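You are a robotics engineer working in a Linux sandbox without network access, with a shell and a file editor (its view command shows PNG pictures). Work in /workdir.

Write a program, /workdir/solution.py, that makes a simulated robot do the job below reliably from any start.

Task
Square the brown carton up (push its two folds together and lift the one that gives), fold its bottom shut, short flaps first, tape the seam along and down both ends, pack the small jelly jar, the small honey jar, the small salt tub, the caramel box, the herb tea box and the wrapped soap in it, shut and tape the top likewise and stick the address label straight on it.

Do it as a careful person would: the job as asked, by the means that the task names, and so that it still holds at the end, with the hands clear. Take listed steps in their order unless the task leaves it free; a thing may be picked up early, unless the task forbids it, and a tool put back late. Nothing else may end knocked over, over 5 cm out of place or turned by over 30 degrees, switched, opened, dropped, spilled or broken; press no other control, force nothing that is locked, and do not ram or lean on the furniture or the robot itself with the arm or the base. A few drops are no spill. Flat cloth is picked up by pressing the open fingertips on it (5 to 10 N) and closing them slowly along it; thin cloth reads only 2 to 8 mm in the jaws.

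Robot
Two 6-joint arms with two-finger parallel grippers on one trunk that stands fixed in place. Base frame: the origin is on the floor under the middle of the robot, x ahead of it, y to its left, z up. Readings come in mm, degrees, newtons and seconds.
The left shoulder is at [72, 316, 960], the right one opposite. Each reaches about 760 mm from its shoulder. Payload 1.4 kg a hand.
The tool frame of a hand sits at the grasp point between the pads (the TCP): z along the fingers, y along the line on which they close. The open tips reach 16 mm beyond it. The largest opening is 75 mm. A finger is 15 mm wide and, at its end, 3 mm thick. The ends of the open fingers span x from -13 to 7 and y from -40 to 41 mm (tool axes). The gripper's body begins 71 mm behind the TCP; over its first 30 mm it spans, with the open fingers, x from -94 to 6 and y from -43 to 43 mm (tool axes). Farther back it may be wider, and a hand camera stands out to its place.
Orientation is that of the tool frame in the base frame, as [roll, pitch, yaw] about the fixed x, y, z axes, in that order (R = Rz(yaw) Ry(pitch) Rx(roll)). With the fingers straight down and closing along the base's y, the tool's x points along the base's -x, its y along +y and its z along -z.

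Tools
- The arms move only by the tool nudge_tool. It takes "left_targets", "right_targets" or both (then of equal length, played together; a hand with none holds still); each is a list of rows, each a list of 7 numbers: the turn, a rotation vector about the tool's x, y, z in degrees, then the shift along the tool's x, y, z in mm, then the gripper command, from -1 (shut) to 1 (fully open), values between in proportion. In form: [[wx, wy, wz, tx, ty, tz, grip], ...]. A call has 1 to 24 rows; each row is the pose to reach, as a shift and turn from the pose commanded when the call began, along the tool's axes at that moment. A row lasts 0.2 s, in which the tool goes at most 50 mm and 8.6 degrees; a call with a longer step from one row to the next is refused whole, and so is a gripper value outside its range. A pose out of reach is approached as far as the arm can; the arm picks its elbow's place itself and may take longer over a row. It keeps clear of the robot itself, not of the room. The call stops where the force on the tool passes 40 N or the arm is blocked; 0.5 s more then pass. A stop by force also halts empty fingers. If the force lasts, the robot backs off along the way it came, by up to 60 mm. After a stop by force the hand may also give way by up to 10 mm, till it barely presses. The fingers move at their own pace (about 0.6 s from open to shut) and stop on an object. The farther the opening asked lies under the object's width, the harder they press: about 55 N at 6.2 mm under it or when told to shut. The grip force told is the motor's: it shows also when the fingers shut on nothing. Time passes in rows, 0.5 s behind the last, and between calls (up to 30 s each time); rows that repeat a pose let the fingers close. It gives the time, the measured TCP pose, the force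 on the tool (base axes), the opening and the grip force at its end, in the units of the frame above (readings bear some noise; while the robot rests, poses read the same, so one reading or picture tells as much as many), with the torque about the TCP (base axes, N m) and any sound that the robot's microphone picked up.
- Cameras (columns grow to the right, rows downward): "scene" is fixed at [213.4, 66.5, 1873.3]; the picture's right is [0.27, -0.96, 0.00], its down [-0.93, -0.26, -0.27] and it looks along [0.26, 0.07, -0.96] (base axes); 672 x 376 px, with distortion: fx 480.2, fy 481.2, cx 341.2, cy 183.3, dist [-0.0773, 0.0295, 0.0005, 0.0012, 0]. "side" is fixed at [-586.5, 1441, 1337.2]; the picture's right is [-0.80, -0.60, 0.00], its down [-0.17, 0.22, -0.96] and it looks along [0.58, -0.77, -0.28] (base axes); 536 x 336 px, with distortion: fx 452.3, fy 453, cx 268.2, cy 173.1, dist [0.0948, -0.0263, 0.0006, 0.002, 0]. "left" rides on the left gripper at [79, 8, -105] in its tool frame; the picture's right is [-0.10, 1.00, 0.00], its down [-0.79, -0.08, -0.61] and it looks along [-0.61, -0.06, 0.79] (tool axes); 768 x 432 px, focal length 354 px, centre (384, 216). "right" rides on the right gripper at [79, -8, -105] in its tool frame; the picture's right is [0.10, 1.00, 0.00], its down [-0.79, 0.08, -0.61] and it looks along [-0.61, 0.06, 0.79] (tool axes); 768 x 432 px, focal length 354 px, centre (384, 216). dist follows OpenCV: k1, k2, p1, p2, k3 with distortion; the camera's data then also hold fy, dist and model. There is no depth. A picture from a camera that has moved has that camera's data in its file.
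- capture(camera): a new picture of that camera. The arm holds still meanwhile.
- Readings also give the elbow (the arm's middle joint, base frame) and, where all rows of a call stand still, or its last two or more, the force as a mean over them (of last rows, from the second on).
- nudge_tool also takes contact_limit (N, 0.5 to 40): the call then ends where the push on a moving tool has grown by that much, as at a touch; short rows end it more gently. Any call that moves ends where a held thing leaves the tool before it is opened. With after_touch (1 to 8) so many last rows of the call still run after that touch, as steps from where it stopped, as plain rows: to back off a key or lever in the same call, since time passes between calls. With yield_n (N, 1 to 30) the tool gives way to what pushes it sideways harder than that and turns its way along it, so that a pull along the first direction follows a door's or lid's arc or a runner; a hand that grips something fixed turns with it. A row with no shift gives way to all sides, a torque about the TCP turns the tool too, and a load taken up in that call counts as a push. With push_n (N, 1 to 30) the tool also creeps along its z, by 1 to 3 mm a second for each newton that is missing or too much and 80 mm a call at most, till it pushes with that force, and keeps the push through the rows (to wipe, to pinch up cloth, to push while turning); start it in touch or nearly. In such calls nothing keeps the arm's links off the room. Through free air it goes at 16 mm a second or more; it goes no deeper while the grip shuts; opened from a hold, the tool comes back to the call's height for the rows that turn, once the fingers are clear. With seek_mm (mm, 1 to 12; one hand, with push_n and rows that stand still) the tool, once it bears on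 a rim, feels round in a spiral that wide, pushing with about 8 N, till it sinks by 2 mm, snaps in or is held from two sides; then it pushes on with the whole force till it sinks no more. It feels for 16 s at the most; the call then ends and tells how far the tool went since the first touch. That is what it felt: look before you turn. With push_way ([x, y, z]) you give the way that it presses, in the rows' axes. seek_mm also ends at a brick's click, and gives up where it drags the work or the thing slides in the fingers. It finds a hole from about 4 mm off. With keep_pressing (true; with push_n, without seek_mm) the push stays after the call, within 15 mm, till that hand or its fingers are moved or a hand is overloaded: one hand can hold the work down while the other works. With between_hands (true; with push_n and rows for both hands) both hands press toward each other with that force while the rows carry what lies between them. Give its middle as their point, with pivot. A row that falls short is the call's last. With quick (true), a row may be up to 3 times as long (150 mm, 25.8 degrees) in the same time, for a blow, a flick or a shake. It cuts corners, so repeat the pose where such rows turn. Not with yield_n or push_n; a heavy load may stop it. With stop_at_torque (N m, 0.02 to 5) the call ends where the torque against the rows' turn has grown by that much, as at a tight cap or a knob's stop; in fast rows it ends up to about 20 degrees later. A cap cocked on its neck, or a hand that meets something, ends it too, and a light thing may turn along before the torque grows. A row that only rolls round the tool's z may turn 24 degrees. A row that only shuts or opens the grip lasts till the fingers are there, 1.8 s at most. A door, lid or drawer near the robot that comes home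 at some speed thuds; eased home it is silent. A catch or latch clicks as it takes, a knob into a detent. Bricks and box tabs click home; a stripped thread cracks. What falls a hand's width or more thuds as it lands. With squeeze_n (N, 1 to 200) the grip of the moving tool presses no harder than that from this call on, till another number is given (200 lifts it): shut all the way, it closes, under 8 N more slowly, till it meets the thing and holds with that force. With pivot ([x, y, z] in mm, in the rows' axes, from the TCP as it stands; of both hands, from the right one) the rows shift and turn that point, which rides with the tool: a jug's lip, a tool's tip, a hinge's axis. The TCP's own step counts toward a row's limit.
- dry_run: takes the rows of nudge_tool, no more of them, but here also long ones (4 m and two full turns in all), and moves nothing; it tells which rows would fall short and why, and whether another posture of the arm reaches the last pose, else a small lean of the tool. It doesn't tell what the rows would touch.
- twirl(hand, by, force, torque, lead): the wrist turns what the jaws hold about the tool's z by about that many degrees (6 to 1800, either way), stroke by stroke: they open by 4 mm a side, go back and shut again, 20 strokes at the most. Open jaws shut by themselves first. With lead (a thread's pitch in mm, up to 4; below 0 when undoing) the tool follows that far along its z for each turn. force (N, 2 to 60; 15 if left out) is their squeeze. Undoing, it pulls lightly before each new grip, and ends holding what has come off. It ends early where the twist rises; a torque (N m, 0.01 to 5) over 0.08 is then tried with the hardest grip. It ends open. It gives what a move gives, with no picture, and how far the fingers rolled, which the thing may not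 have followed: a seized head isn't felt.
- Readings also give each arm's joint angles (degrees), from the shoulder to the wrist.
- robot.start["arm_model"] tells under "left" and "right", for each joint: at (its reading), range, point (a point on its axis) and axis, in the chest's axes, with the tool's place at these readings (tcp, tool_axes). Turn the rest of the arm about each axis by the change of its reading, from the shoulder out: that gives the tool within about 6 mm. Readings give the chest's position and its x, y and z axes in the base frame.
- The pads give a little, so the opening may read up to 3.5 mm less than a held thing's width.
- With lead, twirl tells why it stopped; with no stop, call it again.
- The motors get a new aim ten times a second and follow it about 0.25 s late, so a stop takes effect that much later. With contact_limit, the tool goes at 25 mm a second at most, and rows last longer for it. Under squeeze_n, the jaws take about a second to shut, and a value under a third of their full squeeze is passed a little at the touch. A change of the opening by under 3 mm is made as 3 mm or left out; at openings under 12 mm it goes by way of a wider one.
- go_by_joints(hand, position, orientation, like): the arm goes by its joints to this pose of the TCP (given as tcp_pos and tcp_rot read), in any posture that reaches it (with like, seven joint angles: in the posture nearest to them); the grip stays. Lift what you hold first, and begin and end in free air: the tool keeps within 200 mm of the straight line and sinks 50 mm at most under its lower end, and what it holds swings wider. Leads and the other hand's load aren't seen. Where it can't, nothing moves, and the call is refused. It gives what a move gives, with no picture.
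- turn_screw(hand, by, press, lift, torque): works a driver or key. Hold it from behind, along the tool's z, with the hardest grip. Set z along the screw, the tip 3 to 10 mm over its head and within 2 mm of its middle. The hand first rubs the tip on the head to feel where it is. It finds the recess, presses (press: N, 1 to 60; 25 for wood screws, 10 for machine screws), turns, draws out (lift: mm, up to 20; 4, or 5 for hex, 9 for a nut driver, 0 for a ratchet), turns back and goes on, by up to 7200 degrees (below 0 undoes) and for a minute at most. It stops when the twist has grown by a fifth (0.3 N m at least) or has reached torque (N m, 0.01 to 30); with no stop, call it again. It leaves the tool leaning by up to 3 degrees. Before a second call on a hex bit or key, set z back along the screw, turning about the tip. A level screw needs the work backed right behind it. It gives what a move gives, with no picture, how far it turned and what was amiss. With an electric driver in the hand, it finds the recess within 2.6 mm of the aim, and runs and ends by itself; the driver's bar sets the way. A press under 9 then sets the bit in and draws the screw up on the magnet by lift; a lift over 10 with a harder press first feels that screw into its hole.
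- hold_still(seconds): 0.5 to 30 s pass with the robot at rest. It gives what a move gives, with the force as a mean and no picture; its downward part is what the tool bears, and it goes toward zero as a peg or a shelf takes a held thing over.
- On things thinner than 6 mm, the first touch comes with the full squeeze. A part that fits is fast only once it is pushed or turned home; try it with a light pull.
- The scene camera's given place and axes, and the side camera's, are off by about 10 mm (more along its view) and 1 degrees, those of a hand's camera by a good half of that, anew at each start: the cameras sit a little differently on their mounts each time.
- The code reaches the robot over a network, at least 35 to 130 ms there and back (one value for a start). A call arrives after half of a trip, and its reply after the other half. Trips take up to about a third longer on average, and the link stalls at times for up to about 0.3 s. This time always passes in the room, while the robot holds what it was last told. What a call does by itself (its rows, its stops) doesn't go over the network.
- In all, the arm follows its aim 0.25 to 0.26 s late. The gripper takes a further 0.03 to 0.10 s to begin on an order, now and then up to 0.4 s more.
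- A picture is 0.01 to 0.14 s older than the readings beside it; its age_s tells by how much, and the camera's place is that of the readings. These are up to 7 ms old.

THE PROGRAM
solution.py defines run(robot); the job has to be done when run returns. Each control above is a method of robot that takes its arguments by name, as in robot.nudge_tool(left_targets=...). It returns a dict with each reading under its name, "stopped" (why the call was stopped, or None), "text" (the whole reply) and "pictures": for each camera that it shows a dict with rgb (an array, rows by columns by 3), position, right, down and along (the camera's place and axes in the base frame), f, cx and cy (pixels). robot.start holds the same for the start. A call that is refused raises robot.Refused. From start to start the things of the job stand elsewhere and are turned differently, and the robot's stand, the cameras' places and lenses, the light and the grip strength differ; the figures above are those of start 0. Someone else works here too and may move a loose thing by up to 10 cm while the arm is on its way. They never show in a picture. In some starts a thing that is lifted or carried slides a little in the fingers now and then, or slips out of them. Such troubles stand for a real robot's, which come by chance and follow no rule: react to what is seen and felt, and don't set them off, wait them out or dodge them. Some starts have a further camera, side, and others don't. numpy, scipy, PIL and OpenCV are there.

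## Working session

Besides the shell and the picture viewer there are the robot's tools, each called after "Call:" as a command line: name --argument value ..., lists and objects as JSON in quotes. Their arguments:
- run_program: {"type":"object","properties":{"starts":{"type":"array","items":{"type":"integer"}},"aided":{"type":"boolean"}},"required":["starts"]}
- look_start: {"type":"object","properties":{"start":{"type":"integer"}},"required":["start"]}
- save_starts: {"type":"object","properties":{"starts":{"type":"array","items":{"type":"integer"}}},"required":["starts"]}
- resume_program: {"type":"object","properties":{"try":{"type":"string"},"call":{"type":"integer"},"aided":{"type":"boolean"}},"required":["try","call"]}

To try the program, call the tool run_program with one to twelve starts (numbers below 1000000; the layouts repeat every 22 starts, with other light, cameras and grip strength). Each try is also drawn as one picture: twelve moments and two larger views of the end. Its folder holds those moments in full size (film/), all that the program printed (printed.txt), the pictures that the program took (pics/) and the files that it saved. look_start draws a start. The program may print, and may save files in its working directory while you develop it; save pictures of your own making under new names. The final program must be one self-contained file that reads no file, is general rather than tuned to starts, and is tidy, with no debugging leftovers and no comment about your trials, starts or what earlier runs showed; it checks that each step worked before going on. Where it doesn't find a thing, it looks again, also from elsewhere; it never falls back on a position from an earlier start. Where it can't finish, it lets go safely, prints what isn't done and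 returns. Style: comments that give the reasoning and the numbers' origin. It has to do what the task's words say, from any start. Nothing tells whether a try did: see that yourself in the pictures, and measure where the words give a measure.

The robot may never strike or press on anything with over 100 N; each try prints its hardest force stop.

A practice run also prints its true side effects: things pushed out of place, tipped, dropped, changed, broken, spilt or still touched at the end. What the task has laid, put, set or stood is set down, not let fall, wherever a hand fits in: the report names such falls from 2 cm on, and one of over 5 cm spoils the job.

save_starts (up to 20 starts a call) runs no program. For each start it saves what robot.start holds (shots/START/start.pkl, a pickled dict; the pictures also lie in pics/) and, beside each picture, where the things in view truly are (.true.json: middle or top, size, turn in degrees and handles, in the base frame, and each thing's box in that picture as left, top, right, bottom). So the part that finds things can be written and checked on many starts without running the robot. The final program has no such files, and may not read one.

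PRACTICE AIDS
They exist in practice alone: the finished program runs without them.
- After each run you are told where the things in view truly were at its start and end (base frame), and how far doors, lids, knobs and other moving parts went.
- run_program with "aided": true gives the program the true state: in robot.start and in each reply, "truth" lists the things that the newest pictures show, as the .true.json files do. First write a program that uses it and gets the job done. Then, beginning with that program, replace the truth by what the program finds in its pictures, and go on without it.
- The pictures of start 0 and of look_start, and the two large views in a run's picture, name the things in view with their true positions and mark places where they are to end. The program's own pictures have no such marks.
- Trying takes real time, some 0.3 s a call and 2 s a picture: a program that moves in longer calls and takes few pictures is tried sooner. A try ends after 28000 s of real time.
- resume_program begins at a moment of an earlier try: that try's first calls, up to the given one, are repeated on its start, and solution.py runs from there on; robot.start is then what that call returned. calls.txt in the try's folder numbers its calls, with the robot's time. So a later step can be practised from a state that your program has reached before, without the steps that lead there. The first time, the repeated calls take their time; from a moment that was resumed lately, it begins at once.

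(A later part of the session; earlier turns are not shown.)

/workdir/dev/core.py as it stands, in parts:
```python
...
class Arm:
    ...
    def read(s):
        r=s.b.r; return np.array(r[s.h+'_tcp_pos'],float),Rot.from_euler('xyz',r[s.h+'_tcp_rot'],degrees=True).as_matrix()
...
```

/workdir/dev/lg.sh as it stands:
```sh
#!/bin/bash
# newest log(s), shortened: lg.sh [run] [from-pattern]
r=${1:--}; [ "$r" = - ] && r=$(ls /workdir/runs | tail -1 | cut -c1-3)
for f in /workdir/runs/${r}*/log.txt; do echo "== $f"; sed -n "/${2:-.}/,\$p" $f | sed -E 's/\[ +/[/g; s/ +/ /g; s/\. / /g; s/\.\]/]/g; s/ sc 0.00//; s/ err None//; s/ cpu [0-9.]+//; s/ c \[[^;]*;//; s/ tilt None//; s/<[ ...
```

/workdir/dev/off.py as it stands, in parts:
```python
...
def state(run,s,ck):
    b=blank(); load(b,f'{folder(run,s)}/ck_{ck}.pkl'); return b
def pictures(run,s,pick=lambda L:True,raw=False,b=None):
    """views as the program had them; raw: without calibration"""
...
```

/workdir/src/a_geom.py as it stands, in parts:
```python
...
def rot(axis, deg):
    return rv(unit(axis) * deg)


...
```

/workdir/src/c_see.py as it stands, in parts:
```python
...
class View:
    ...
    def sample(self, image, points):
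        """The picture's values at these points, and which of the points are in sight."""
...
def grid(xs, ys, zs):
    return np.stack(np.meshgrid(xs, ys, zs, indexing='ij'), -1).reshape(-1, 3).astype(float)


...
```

```bash
cd /workdir; cat src/c_see.py | sed -n 1,310p; cat dev/off.py
```

```text
# =====================================================================================
# Seeing. Things are unions of convex parts, and their outlines are fitted to colour edges.
# The same fit, with the arms' errors set free, calibrates the arms and the cameras.
# =====================================================================================
FULL = 190  # colour classes are kept as bytes, with room for a third more than a full match


class View:
    """One picture, scaled so that the grey table reads (1, 1, 1), and its camera's place."""

    def __init__(self, picture, bot, arm=None):
        self.K = np.array([[picture['f'], 0, picture['cx']],
                           [0, picture.get('fy', picture['f']), picture['cy']], [0, 0, 1.0]])
        raw = np.asarray(picture['rgb'], np.uint8)
        if picture.get('dist') is not None:
            raw = cv2.undistort(raw, self.K, np.asarray(picture['dist'], float))
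        self.raw, self.arm, self.maps = raw, arm, {}
        u, _, vt = np.linalg.svd(np.c_[picture['right'], picture['down'], picture['along']])
        self.told = np.asarray(picture['position'], float), u @ vt
        self.postures = [(a, a.joints(), a.gap) for a in bot.arms]
        if arm:
            q = arm.joints()
            self.q, self.gap, self.torque = q - PLAY * arm.lag / STICTION, arm.gap, arm.torque(q, arm.push)
            p, R, _ = forward(arm.side, q)
            self.mount = R.T @ (self.told[0] - p), R.T @ self.told[1]
        self.error = arm.error if arm else bot.scene_error
        self.place()
        self.grey = self.table_grey(bot.greys.setdefault(arm.name if arm else 'scene', []))

    @property
    def rgb(self):
        return cv2.GaussianBlur(self.raw.astype(np.float32), (0, 0), 0.7) / self.grey

    def pose(self, error):
        if not self.arm:
            return self.told[0] + error[:3], rv(error[3:]) @ self.told[1]
        p, R, _ = forward(self.arm.side, self.q + error[OFFSET] + error[FLEX] * self.torque)
        T, shift = self.arm.foot(error)
        return T @ (p + R @ (self.mount[0] + error[CAM_SHIFT])) + shift, T @ R @ rv(error[CAM_TURN]) @ self.mount[1]

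    def place(self):
        """Takes up the present calibration, and marks what the robot itself hides."""
        self.eye, self.axes = self.pose(self.error)
        self.hidden = np.where(self.raw.max(-1) == 0, 1, 0).astype(np.uint8)
        for arm, q, gap in self.postures:
            middles, radii = arm.balls(q, gap)
            skip = HAND_BALLS if arm is self.arm else 0
            for pixel, depth, r in zip(*self.project(middles[skip:]), radii[skip:]):
                if depth > 1.5 * r and abs(pixel).max() < 3000:
                    cv2.circle(self.hidden, tuple(map(int, pixel)), int(self.K[0, 0] * (r + 10) / depth), 1, -1)
        if self.arm:
            g = self.gap / 2
            finger = [(7, g - 2, 19), (7, g + 5, 19), (-12, g - 2, 17), (-26, g - 2, -20), (-92, g - 2, -50),
                      (8, g + 32, -50), (8, g + 32, -72), (8, g - 2, -72)]
            slides = [(x, y, z) for x in (8, -94) for y in (-g - 30, g + 30) for z in (-60, -72)]
            for part in (V(*finger), V(*finger) * V(1, -1, 1), V(*slides)):
                Q = (part - self.mount[0] - self.error[CAM_SHIFT]) @ self.mount[1] @ self.K.T
                fill(self.hidden, Q[:, :2] / Q[:, 2:])

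    def project(self, points):
        Q = (points - self.eye) @ self.axes @ self.K.T
        return Q[..., :2] / np.maximum(Q[..., 2:], 1), Q[..., 2]

    def ray(self, pixels):
        return np.c_[pixels, np.ones(len(pixels))] @ np.linalg.inv(self.K).T @ self.axes.T

    def sample(self, image, points):
        """The picture's values at these points, and which of the points are in sight."""
        pixels, depth = self.project(points)
        height, width = self.hidden.shape
        u, v = np.rint(np.clip(pixels, -1, 2000)).astype(int).T
        u, v = u.T, v.T
        seen = (depth > 30) & (u >= 0) & (v >= 0) & (u < width) & (v < height)
        u, v = u * seen, v * seen
        return image[v, u], seen & (self.hidden[v, u] == 0)

    def table_grey(self, known):
        """The table's colour. A camera keeps its cast, so a picture with little table in it takes that of the others."""
        rgb, seen = self.sample(self.raw, grid(np.arange(330, 760, 8), np.arange(-540, 640, 8), [TABLE]))
        rgb = rgb[seen] + 1.0
        dull = rgb[(np.ptp(rgb, axis=1) < 0.22 * rgb.max(1)) & (rgb.max(1) > 50)]
        if len(dull) > 100:
            known.append(np.median(dull, 0))
        return np.float32(known[-1] if len(dull) > 100 else np.median(known or self.raw.reshape(-1, 3), 0))

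    def map(self, colour):
        """How well each pixel fits a colour class, from 0 to FULL."""
        if colour not in self.maps:
            r, g, b = np.moveaxis(self.rgb, -1, 0)
            total = r + g + b + 0.3  # the constant keeps the grain of dark pixels out
            self.maps[colour] = (FULL * colour((r - b) / total, (2 * g - r - b) / total, total / 3.3)).astype(np.uint8)
        return self.maps[colour]


def sightings(views, colour, points):
    """The sum of a colour class over the views that show each point, and their number."""
    samples = [view.sample(view.map(colour), points) for view in views]
    return sum(value * seen / FULL for value, seen in samples), sum(seen for _, seen in samples)


def fill(image, pixels):
    hull = cv2.convexHull(np.clip(pixels * 4, -30000, 30000).astype(np.int32))
    cv2.fillConvexPoly(image, hull, 1, shift=2)


def ramp(x, zero, one):
    return np.clip((x - zero) / (one - zero), 0, 1)


class Thing:
    """Something to be seen: x holds its pose, `spread` how far a fit may expect to move each entry."""
    spread = V(25, 25, 15)
    reaches, enough = (12, 8, 5, 3), (0.45, 15)  # for a fit: the search widths, and the least support and points
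    yaws, turns = (0,), (0,)  # the headings that a search tries, and those that the fits after it add

    def __init__(self, name, colour, x=None):
        self.name, self.colour, self.x = name, colour, x
        self.support = 0.0  # the share of its visible outline that the last fit found
        self.found = 0  # the number of outline points that it found

    @property
    def p(self):
        return V(self.x[0], self.x[1], TABLE)

    def parts(self, x):
        raise NotImplementedError

    def bulk(self):
        """The parts that can hide other things."""
        return self.parts(self.x)

    def confirm(self, views, others, pose):
        """Fits the outline from this pose on, and tells whether enough of it was there."""
        self.x = pose if self.x is None else np.r_[pose, self.x[3:]]
        fit(views, [self], others, self.reaches)
        return self.support > self.enough[0] and self.found > self.enough[1]


def outline(view, thing, others):
    """Points every 5 px on the thing's outline: the corners they lie between, pixels, normals."""
    shape = view.hidden.shape
    own, hidden = np.zeros(shape, np.uint8), view.hidden.copy()
    for other in others:
        if other is not thing and other.x is not None:
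            for part in other.bulk():
                pixels, depth = view.project(part)
                if depth.min() > 20:
                    fill(hidden, pixels + 3 * unit(pixels - pixels.mean(0)))
    rows, first = [], 0
    for part in thing.parts(thing.x):
        pixels, depth = view.project(part)
        if depth.min() > 20:
            fill(own, pixels)
            hull = cv2.convexHull(pixels.astype(np.float32), returnPoints=False)[:, 0]
            for i, j in zip(hull, np.roll(hull, -1)):
                edge = pixels[j] - pixels[i]
                count = min(int(norm(edge) / 5 + 0.6), 200)
                if count:
                    t = (np.arange(count) + 0.5) / count
                    normal = unit(V(edge[1], -edge[0]))
                    # Even steps in the picture are uneven along the edge itself.
                    rows.append(np.c_[np.full((count, 2), (first + i, first + j)),
                                      t * depth[i] / (t * depth[i] + (1 - t) * depth[j]),
                                      pixels[i] + t[:, None] * edge, np.tile(normal, (count, 1))])
        first += len(part)
    rows = np.concatenate(rows) if rows else np.zeros((0, 7))
    rows = rows[(rows[:, 3:5] > 6).all(1) & (rows[:, 3:5] < V(*shape[::-1]) - 7).all(1)]
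    u, v = np.rint(rows[:, 3:5] + 2.5 * rows[:, 5:]).astype(int).T
    return rows[(own[v, u] == 0) & (hidden[v, u] == 0)], hidden


def find_edges(image, hidden, rows, reach):
    """For each outline point, how far out along its normal the colour steps down, and how much."""
    half = max(2.0, reach / 3)
    steps = np.arange(-reach - half, reach + half + 0.01, half / 4)
    grid = (rows[:, None, 3:5] + rows[:, None, 5:] * steps[:, None]).astype(np.float32)
    values = cv2.remap(image, grid[..., 0], grid[..., 1], cv2.INTER_LINEAR)
    blind = cv2.remap(hidden, grid[..., 0], grid[..., 1], cv2.INTER_NEAREST, borderValue=1)
    window = np.lib.stride_tricks.sliding_window_view
    drop = window(values, 9, 1) @ V(1, 1, 1, 1, 0, -1, -1, -1, -1) / (4 * FULL) * (window(blind, 9, 1).max(-1) == 0)
    steps = steps[4:-4]
    k = (drop * (1 - 0.3 * abs(steps) / reach)).argmax(1)
    i, inner = np.arange(len(k)), k.clip(1, len(steps) - 2)
    a, b, c = drop[i, inner - 1], drop[i, inner], drop[i, inner + 1]
    offset = steps[inner] + half / 4 * np.clip(0.5 * (a - c) / np.minimum(a - 2 * b + c, -1e-6), -1, 1)
    return offset, b * (k == inner)


SCENE_SPREAD = V(8, 8, 15, 0.8, 0.8, 0.8)  # the scene camera is told to about 10 mm and 1 degree
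SHAKE = V(1, 1, 1, 0.15, 0.15, 0.15)  # what calibration leaves of one picture's own error


def fit(views, things, others=(), reaches=(12, 8, 5, 3, 3), calibrate=False, spread=None):
    """Gauss-Newton fit of the things' poses, with the edges searched ever nearer (px)."""
    cameras = {v.arm: v.error for v in views} if calibrate else {}
    errors = list(cameras.values())
    shakes = [np.zeros(6) for _ in views]
    for t in things:
        t.x = np.array(t.x, float)
    unknown = errors + [t.x for t in things] + shakes
    sigma = np.concatenate([arm.spread if arm else SCENE_SPREAD for arm in cameras]
                           + [t.spread if spread is None else spread for t in things] + [SHAKE] * len(views))
    first = dict(zip(map(id, unknown), np.cumsum([0] + [len(u) for u in unknown])))
    prior = np.concatenate([arm.usual if arm else np.zeros(6) for arm in cameras] + unknown[len(errors):])

    def columns(u):
        return slice(first[id(u)], first[id(u)] + len(u))

    for reach in reaches:
        H, g = np.diag(sigma ** -2.0), (prior - np.concatenate(unknown)) / sigma ** 2
        points = [np.concatenate(t.parts(t.x)) for t in things]
        slopes = [np.stack([(np.concatenate(t.parts(t.x + 0.1 * d)) - P) / 0.1 for d in np.eye(len(t.x))], -1)
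                  for t, P in zip(things, points)]
        counts = np.zeros((len(things), 2))
        for view, shake in zip(views, shakes):
            eye, axes = view.pose(view.error)
            view.eye, view.axes = eye + shake[:3], rv(shake[3:]) @ axes
            if calibrate:
                moved = [view.pose(view.error + 0.01 * d) for d in np.eye(len(view.error))]
                sway = np.array([np.r_[e - eye, rotvec(a @ axes.T)] for e, a in moved]).T / 0.01
            for thing, P, dP, count in zip(things, points, slopes, counts):
                rows, hidden = outline(view, thing, others)
                if len(rows) < 3:
                    continue
                zoom = view.K[0, 0] / norm(thing.p - view.eye)  # px per mm
                offset, drop = find_edges(view.map(thing.colour), hidden, rows, max(3, reach * min(1, 1.5 * zoom)))
                i, j, t = rows[:, 0].astype(int), rows[:, 1].astype(int), rows[:, 2:3]
                sight = P[i] * (1 - t) + P[j] * t - view.eye
                n = rows[:, 5:]
                pull = np.c_[n, -(n * rows[:, 3:5]).sum(1)] @ view.K @ view.axes.T / (sight @ view.axes[:, 2:])
                J = np.zeros((len(rows), len(prior)))
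                J[:, columns(thing.x)] = np.einsum('ni,nik->nk', pull, dP[i] * (1 - t[..., None]) + dP[j] * t[..., None])
                J[:, columns(shake)] = -np.c_[pull, np.radians(np.cross(sight, pull))]
                if calibrate:
                    J[:, columns(view.error)] = J[:, columns(shake)] @ sway
                scale = max(1.0, reach / 3)
                weight = ramp(drop, 0.15, 0.45) / (scale ** 2 + offset ** 2)
                H += J.T @ (J * weight[:, None])
                g += J.T @ (weight * offset)
                count += ((drop > 0.2) & (abs(offset) < 2)).sum(), len(rows)
        step = np.linalg.solve(H, g)
        for u in unknown:
            u += step[columns(u)]
    for arm in filter(None, cameras):
        arm.recalibrate()
    for view in views:
        view.eye, view.axes = view.pose(view.error)
    doubt = np.sqrt(np.diag(np.linalg.inv(H)))
    for thing, (found, tried) in zip(things, counts):
        thing.found, thing.support, thing.doubt = int(found), found / max(tried, 1), doubt[columns(thing.x)]


def search(views, probes, xs, ys, yaws, taken=()):
    """Scores poses on a grid by probes: groups of (points in the thing's axes, colour, wanted 1 or 0).

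    Each group gives the mean agreement over all sightings of its points; the worst group counts most.
    """
    poses = np.stack(np.meshgrid(xs, ys, yaws, indexing='ij'), -1).reshape(-1, 3).astype(float)
    score = np.ones(len(poses))
    for box in taken:
        score *= block_distance(poses * LEVEL + Z * box[0][2], box) > 12
    alive = np.nonzero(score)[0]
    for points, colour, wanted in probes if len(alive) else ():
        for some in np.array_split(alive, len(alive) // 8000 + 1):
            along = toward(poses[some, 2])[:, None]
            world = (poses[some, None] * LEVEL + along * points[:, :1]
                     + np.cross(Z, along) * points[:, 1:2] + Z * (TABLE + points[:, 2:]))
            total, count = (a.sum(1) for a in sightings(views, colour, world))
            score[some] *= (total if wanted else count - total) / (count + 0.3 * len(points))
        keep = score[alive] > 0.25 * score[alive].max()
        score[alive[~keep]] = 0
        alive = alive[keep]
        if not len(alive):
            break
    return poses, score


def grid(xs, ys, zs):
    return np.stack(np.meshgrid(xs, ys, zs, indexing='ij'), -1).reshape(-1, 3).astype(float)


def find_mount(arm, views):
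    """Where the camera sits on the hand, from the two open fingertips.

    They are what stays dark in all pictures. Their ends lie at (4.3, +-39, 16) in tool axes.
    """
    grey = np.max([v.rgb.mean(-1) for v in views], 0)
    dark = (grey < 0.5 * (np.percentile(grey[300:350, 150:620], 20) + np.median(grey[110:150, 220:550])))
    count, labels = cv2.connectedComponents(dark.astype(np.uint8))
    tips = []
    for x0, x1 in ((220, 384), (384, 550)):
< truncated lines 292-320 >
...ibration"""
    d=folder(run,s); b=b or blank(); views=[]; T={}
    Ls=pickle.load(open(d+'/pics.pkl','rb')); files=sorted(glob.glob(d+'/pics/*.png'))[-len(Ls):]
    for L,file in zip(Ls,files):
        assert L['cam'] in file
        if not pick(L): continue
        b.reading=L['r']
        for a in b.arms:
            a.__dict__.update({k:v for k,v in L['arms'][a.name].items() if k!='error'})
            if not raw: a.error[:]=L['arms'][a.name]['error']; a.recalibrate()
        if not raw: b.scene_error[:]=L['scene_error']
        v=View(dict(L['pic'],rgb=cv2.imread(file)[:,:,::-1].copy()),b,getattr(b,L['cam'],None)); v.L=L; views.append(v)
        T.update({t['name']:t for t in L['r'].get('truth',[])})
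    return b,views,T
def draw(v,things,others=()):
    im=np.clip(v.rgb*120,0,255).astype(np.uint8)[:,:,::-1].copy(); im[v.hidden>0]=im[v.hidden>0]//2+V(60,0,0).astype(np.uint8)
    for t in things:
        if t.x is None: continue
        rows,h=outline(v,t,others)
        if len(rows):
            o,d=find_edges(v.map(t.colour),h,rows,3)
            for r,o,d in zip(rows,o,d): cv2.circle(im,tuple(np.rint(r[3:5]).astype(int).tolist()),1,(0,255,0) if d>.2 and abs(o)<2 else (0,0,255),-1)
    return im[::-1,::-1].copy() if v.arm else im
class Sim:
    """ideal stand-in: arms go where told; for catching bugs and clearances"""
    def __init__(s,b): s.b=b; s.t=0
    def reading(s):
        r=dict(s.b.reading); r.update(clock=s.t,stopped=None,text='')
        for a in s.b.arms:
            p,R,_=forward(a.side,a.goal); r[a.name+'_tcp_pos']=p; r[a.name+'_tcp_rot']=Rotation.from_matrix(R).as_euler('xyz',degrees=True)
            g=(a.grip+1)*37.5; r[a.name+'_finger_gap']=g if g>1 else s.width(a)
        return r
    def width(s,a):
        p,R=a.aim
        if a.held is not None and len(a.held)==1: return s.w
        if a.side==1 and (a.held is not None or norm(s.b.gun.p-p)<70): return 23
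        for t in s.b.items:
            if norm(t.p+Z*45-p)<35: s.w=width_in(t,R)-1; return s.w
        return 3 if DEV.get('flap',1) else 0
    def nudge_tool(s,**k): s.t+=.5+.2*len(k.get('left_targets') or k['right_targets']); return s.reading()
    def go_by_joints(s,**k): return s.reading()
    def hold_still(s,seconds): s.t+=seconds; return s.reading()
def dry(b,*fs,verbose=0):
    global follow,st,gt,LOG
    b.robot=Sim(b); b.reading=b.robot.reading(); st=gt=lambda *a:None
    def follow(bot,t,*c):
        if isinstance(t,Sheet) and DEV.get('dragged'): t.x=bot.flat_place.copy()
        return 0
    out=[]; mins={}
    def play(self,plans,**kw):
        n=max(map(len,plans.values())); Q={a:np.array([r[0] for r in pl+pl[-1:]*(n-len(pl))]) for a,pl in plans.items()}
        for a,pl in plans.items():
            q=Q[a]; M=np.minimum(q-Q_LO,Q_HI-q); M[:,2]=np.minimum(M[:,2],q[:,2]-FORE_BEND-20); m=M.min(); j=M.min(0).argmin()+1
            mid,rad=a.balls(q,(pl[-1][1]+1)*37.5); o=self.other(a); om,orad=o.balls(Q.get(o,o.goal[None]))
            D={'table':mid[...,2]-TABLE,'mount':block_distance(mid,self.room[0]),'fence':block_distance(mid,self.room[1]),'arm':(norm(mid[:,:,None]-om[:,None])-orad).min(-1)}
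            for t in self.things:
                if t is self.carton and not DEV.get('carton') or t is self.gun and norm(t.p-a.aim[0])<190 or isinstance(t,Item) and norm(t.p-a.aim[0])<170 and abs(a.aim[1][2,1])<.05 and (a.grip>-1 or a.held is not None): continue
                D[t.name[:5]]=distance(mid,t.blocks())
            c=(99,'')
            for k,d in D.items():
                d=d-rad; d[:,FINGER_ENDS]=99
                if k=='table' and a.held is not None: d[:,HAND_BALLS:HAND_BALLS+len(a.held)]=99
                c=min(c,(d.min(),f'{k}{d.min(0).argmin()}'))
            who=_who(); k=who.split('<')[-1] if who.startswith(('go<','lift<')) else who.split('<')[0]; k=k+a.name[0].upper()
            e=mins.get(k,((99,0),(99,''))); mins[k]=min(e[0],(m,j)),min(e[1],c)
            if who.startswith('drag') and len(pl)>15: DEV['dragged']=1
        return _p(self,plans,**kw)
    Bot.play=play; LOG=print if verbose else (lambda *a:None); DEV['dragged']=0
    try:
        for f in fs: f(b)
    except Failed as e: print('FAILED',e)
    print(f't{b.robot.t:.0f}',' '.join(f'{k}:'+f'J{j}={m:.0f} '*int(m<4)+f'{w}={c:.0f}'*int(c<3) for k,((m,j),(c,w)) in mins.items() if m<4 or c<3))
```

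```bash
cd /workdir; ls runs/090*/ runs/090*/pics | head -60; cat runs/090*/printed.txt | tail -30; dev/lg.sh 090 | tail -30
```

```text
runs/090_start1/:
calls.txt
ck_end.key
ck_end.pkl
ck_lay.key
ck_lay.pkl
film
film.png
log.txt
pics
pics.pkl
printed.txt
solution.py

runs/090_start1/pics:
694_right.json
694_right.png
696_scene.json
696_scene.png
697_left.json
697_left.png
699_left.json
699_left.png
701_left.json
701_left.png
703_left.json
703_left.png
705_scene.json
705_scene.png
706_left.json
706_left.png
707_right.json
707_right.png
708_scene.json
708_scene.png
709_right.json
709_right.png
711_right.json
711_right.png
713_right.json
713_right.png
715_right.json
715_right.png
717_right.json
717_right.png
719_right.json
719_right.png
721_right.json
721_right.png
724_scene.json
724_scene.png
725_left.json
725_left.png
727_scene.json
727_scene.png
728_left.json
728_left.png
730_scene.json
730_scene.png
731_left.json
DONE 886
#637 t861 take_label | l [624 357 901] e[-1 -1 -4] f[-3.3 -0.2 2.6] g0
 LABEL 0 [656.0, 352.0, 868.0] [-45 420 41] 18 51 [825.0, 911.0] 
CKPT lay call 638 t 861
#639 t863 go | l [498 -4 917] e[-2 0 -6] f[-3 1.4 1.9] g0
 saw carton [496 -41 -28 91 86 88 94 98] moved 2 sup 0.88/387 sc 0.54 fb=90 bt=90 ft=90 rt=90 bw=90 lw=90 rw=90
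 LABEL 0 [527.0, -24.0, 886.0] [19 29 59] -2 44 [849.0, 923.0] 
#645 t865 lay_label | l [497 -5 898] e[-1 -1 1] f[-1 0.8 1.2] g0
 LABEL 0 [526.0, -23.0, 867.0] [18 29 40] -2 44 [830.0, 904.0] 
#647 t866 lay_label | l [490 0 885] e[-1 0 -1] f[-2.7 1.5 2.1] g0
 LABEL 0 [523.0, -19.0, 858.0] [13 32 31] -1 38 [824.0, 891.0] 
#649 t867 lay_label | l [483 4 873] e[0 0 0] f[-3.1 1.6 2.3] g0
 LABEL 0 [519.0, -17.0, 851.0] [9 31 24] -1 29 [824.0, 878.0] 
#651 t868 lay_label | l [478 7 858] e[0 1 -1] f[-3.8 1.9 2.5] g0
 LABEL 0 [517.0, -15.0, 844.0] [6 32 17] -1 19 [824.0, 863.0] 
#653 t869 lay_label | l [476 8 843] e[0 0 -2] f[-4.7 2.2 3.3] g0
 LABEL 0 [516.0, -15.0, 836.0] [5 32 9] -1 4 [824.0, 848.0] 
#655 t871 lay_label | l [475 8 838] e[1 0 5] f[-1.3 0.6 0.5] g0
 LABEL 0 [515.0, -15.0, 834.0] [5 31 7] -1 0 [824.0, 844.0] 
#657 t873 go | r [548 -31 866] e[1 0 4] f[0.3 1.2 -1.2] g0
#658 t875 lay_label | r [543 -32 831] e[-4 -2 4] f[0.8 1.5 -10.9] g0
 LABEL 0 [515.0, -15.0, 834.0] [5 31 7] -1 0 [824.0, 844.0] 
#661 t877 lay_label | l [473 10 835] e[-2 2 -4] f[-3.3 1.3 1.8] g14
 LABEL 0 [514.0, -14.0, 829.0] [3 32 2] -1 0 [824.0, 833.0] 
#664 t879 lay_label | l [433 30 837] e[-1 0 -4] f[-3.8 1.7 2.6] g14
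 LABEL 0 [513.0, -14.0, 826.0] [2 31 -1] -1 0 [824.0, 827.0] 
#667 t880 lift | l [435 27 893] e[1 -2 2] f[-1.5 0.7 1.5] g14 | r [547 -28 879] e[0 2 2] f[-0.1 0 1.1] g0
#668 t884 go | l [305 232 986] e[-1 -1 -1] f[-1.7 0.9 5.3] g75
#669 t886 go | r [306 -232 988] e[0 1 2] f[0 -0.4 -0.3] g75
 LABEL 0 [513.0, -14.0, 826.0] [2 31 -1] -1 0 [824.0, 827.0] 
CKPT end call 672 t 886
```

View /workdir/runs/090_start1/film.png

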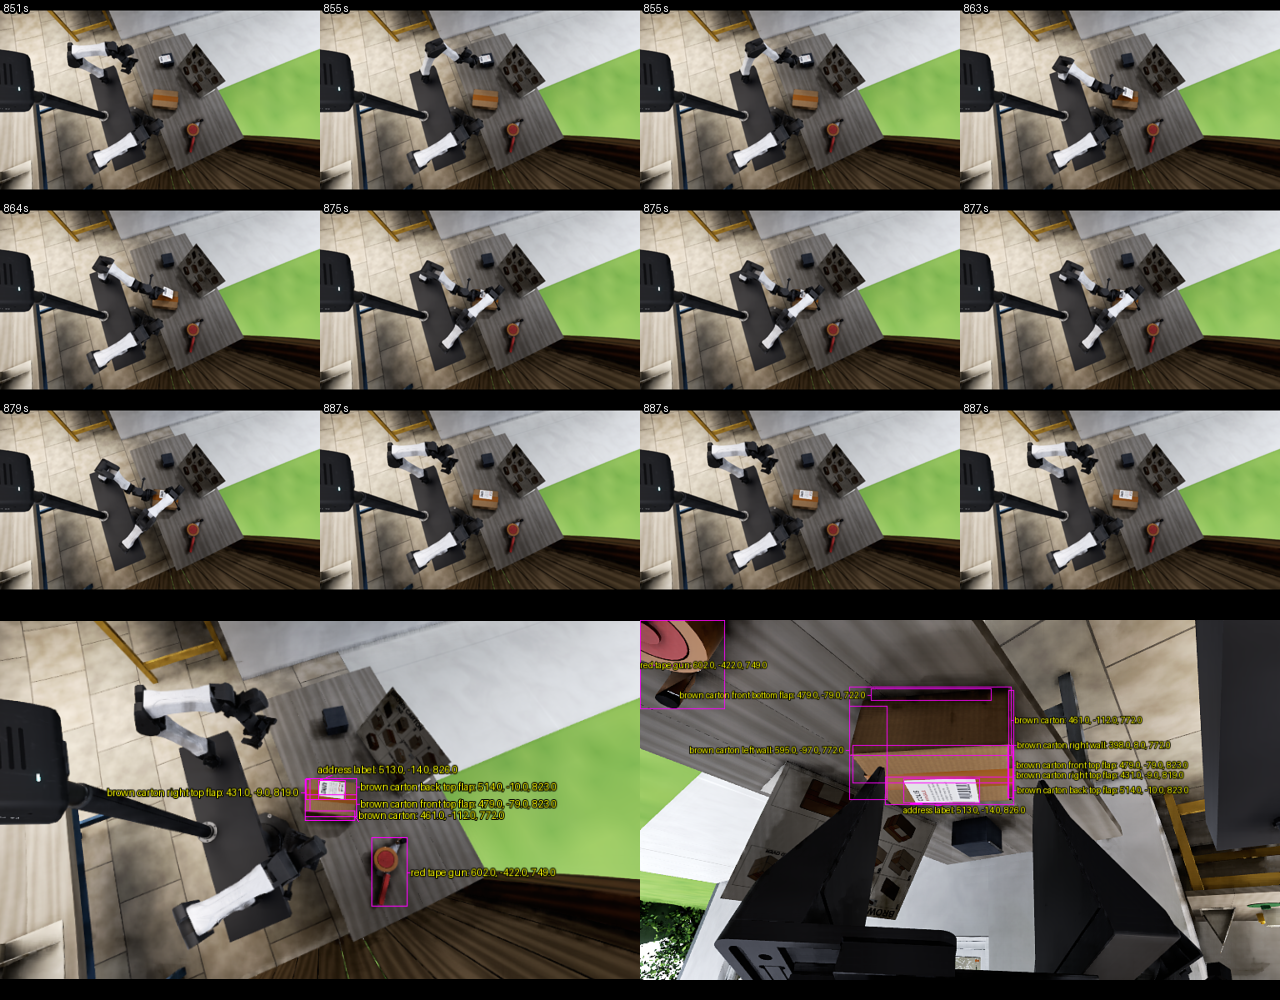

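```bash
cd /workdir; sed -n 1,22p dev/off.py; cat > dev/tv.py <<'E'
import sys; sys.argv=sys.argv[:]
exec(open('/workdir/dev/off.py').read())
for run,s,ck in (('088',1,'end'),('072',1,'turn')):
    b=state(run,s,ck); c=b.carton
    _,views,T=pictures(run,s,b=b)
    for v in views[-3:] if run=='088' else [v for v in views if v.L['stage']=='putgun'][-3:]:
        r,g,bl=np.moveaxis(v.rgb,-1,0); tot=r+g+bl+.3; W=(r-bl)/tot; G=(2*g-r-bl)/tot; B=tot/3.3
        M=rot(Z,c.x[2])
        for name,P in (('top',lambda n:grid(np.linspace(-100,100,21),[n],[0])),('near',lambda n:grid([-114],[n],np.linspace(-45,-8,8)))):
            o=[]
            for n in (-60,-45,-30,-18,-10,10,18,30,45,60):
                w,seen=v.sample(np.dstack([W,G,B]),c.top+P(n)@M.T)
                o.append('   -    ' if seen.sum()<3 else '%2d/%3d/%3d'%tuple(100*np.median(w[seen],0)))
            print(run,v.L['cam'][:1],name[:1],*o)
E
export OMP_NUM_THREADS=1; python3 dev/tv.py
```

```text
"""offline harness"""
import glob,pickle,sys,os,time,json
exec('\n'.join(open(f).read() for f in sorted(glob.glob('/workdir/src/*.py'))+['/workdir/dev/hooks.py']))
sys.path.insert(0,'/workdir'); from mont import mont
class Fake: pass
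def blank():
    r=Fake(); r.start=pickle.load(open('/workdir/shots/17/start.pkl','rb')); return Bot(r)
def folder(run,s): return f'/workdir/runs/{int(run):03d}_start{s}'
def state(run,s,ck):
    b=blank(); load(b,f'{folder(run,s)}/ck_{ck}.pkl'); return b
def pictures(run,s,pick=lambda L:True,raw=False,b=None):
    """views as the program had them; raw: without calibration"""
    d=folder(run,s); b=b or blank(); views=[]; T={}
    Ls=pickle.load(open(d+'/pics.pkl','rb')); files=sorted(glob.glob(d+'/pics/*.png'))[-len(Ls):]
    for L,file in zip(Ls,files):
        assert L['cam'] in file
        if not pick(L): continue
        b.reading=L['r']
        for a in b.arms:
            a.__dict__.update({k:v for k,v in L['arms'][a.name].items() if k!='error'})
            if not raw: a.error[:]=L['arms'][a.name]['error']; a.recalibrate()
        if not raw: b.scene_error[:]=L['scene_error']
088 s t 16/  0/116 16/  0/117 20/  0/111 39/ -1/ 89 40/ -1/ 89 41/ -1/ 86 31/  0/ 93 17/  0/110 16/  0/104 15/  0/105
088 s n 13/  0/ 77 13/  0/100 14/  0/ 89 23/  0/ 89 31/  0/ 92 27/ -1/ 92 33/ -1/ 94 19/  0/102 10/  0/106 12/  0/105
088 l t 14/  2/127 14/  2/127 16/  1/125 32/  0/106 34/  0/104 30/  0/109 27/  0/110 14/  1/119 15/  1/117 15/  1/117
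088 l n 26/  0/ 48 26/  0/ 49 29/ -1/ 56 48/ -4/ 48 49/ -4/ 47 49/ -5/ 47 38/ -2/ 56 21/  0/ 67 21/  0/ 67 21/  0/ 63
088 r t 14/  2/116 14/  2/116 16/  1/115 28/  0/102 26/  0/106 26/  0/105 24/  0/104 15/  1/111 15/  1/108 14/  1/106
088 r n 13/  0/ 49 13/  0/ 72 12/  0/ 82 14/  0/ 83 15/  0/ 83 19/  0/ 88 25/  0/ 96 26/  0/101 30/  0/101 29/  0/ 99
072 s t 16/  1/120 16/  1/121 18/  0/119 38/  0/ 94 42/  0/ 92 41/  0/ 92 38/  0/ 91 18/  0/112 16/  0/113 16/  0/114
072 s n 15/  0/112 15/  0/109 15/  0/114 27/  0/103 36/  0/ 97 35/  0/ 93 35/  0/ 93 21/  0/ 95 13/  0/104 10/  0/107
072 l t 14/  2/136 14/  2/136 15/  2/135 35/  1/110 36/  1/109 35/  1/112 31/  1/114 14/  2/132 14/  2/133 14/  2/135
072 l n    -        -        -        -        -     49/ -2/ 61 41/ -1/ 63 21/  1/ 73 22/  1/ 67 23/  0/ 63
072 r t 15/  1/115 15/  1/115 16/  1/114 30/ -1/101 30/ -1/104 28/ -1/106 27/ -1/105 18/  0/106 16/  0/107 15/  0/108
072 r n    -        -        -        -        -        -        -        -        -        -    
```

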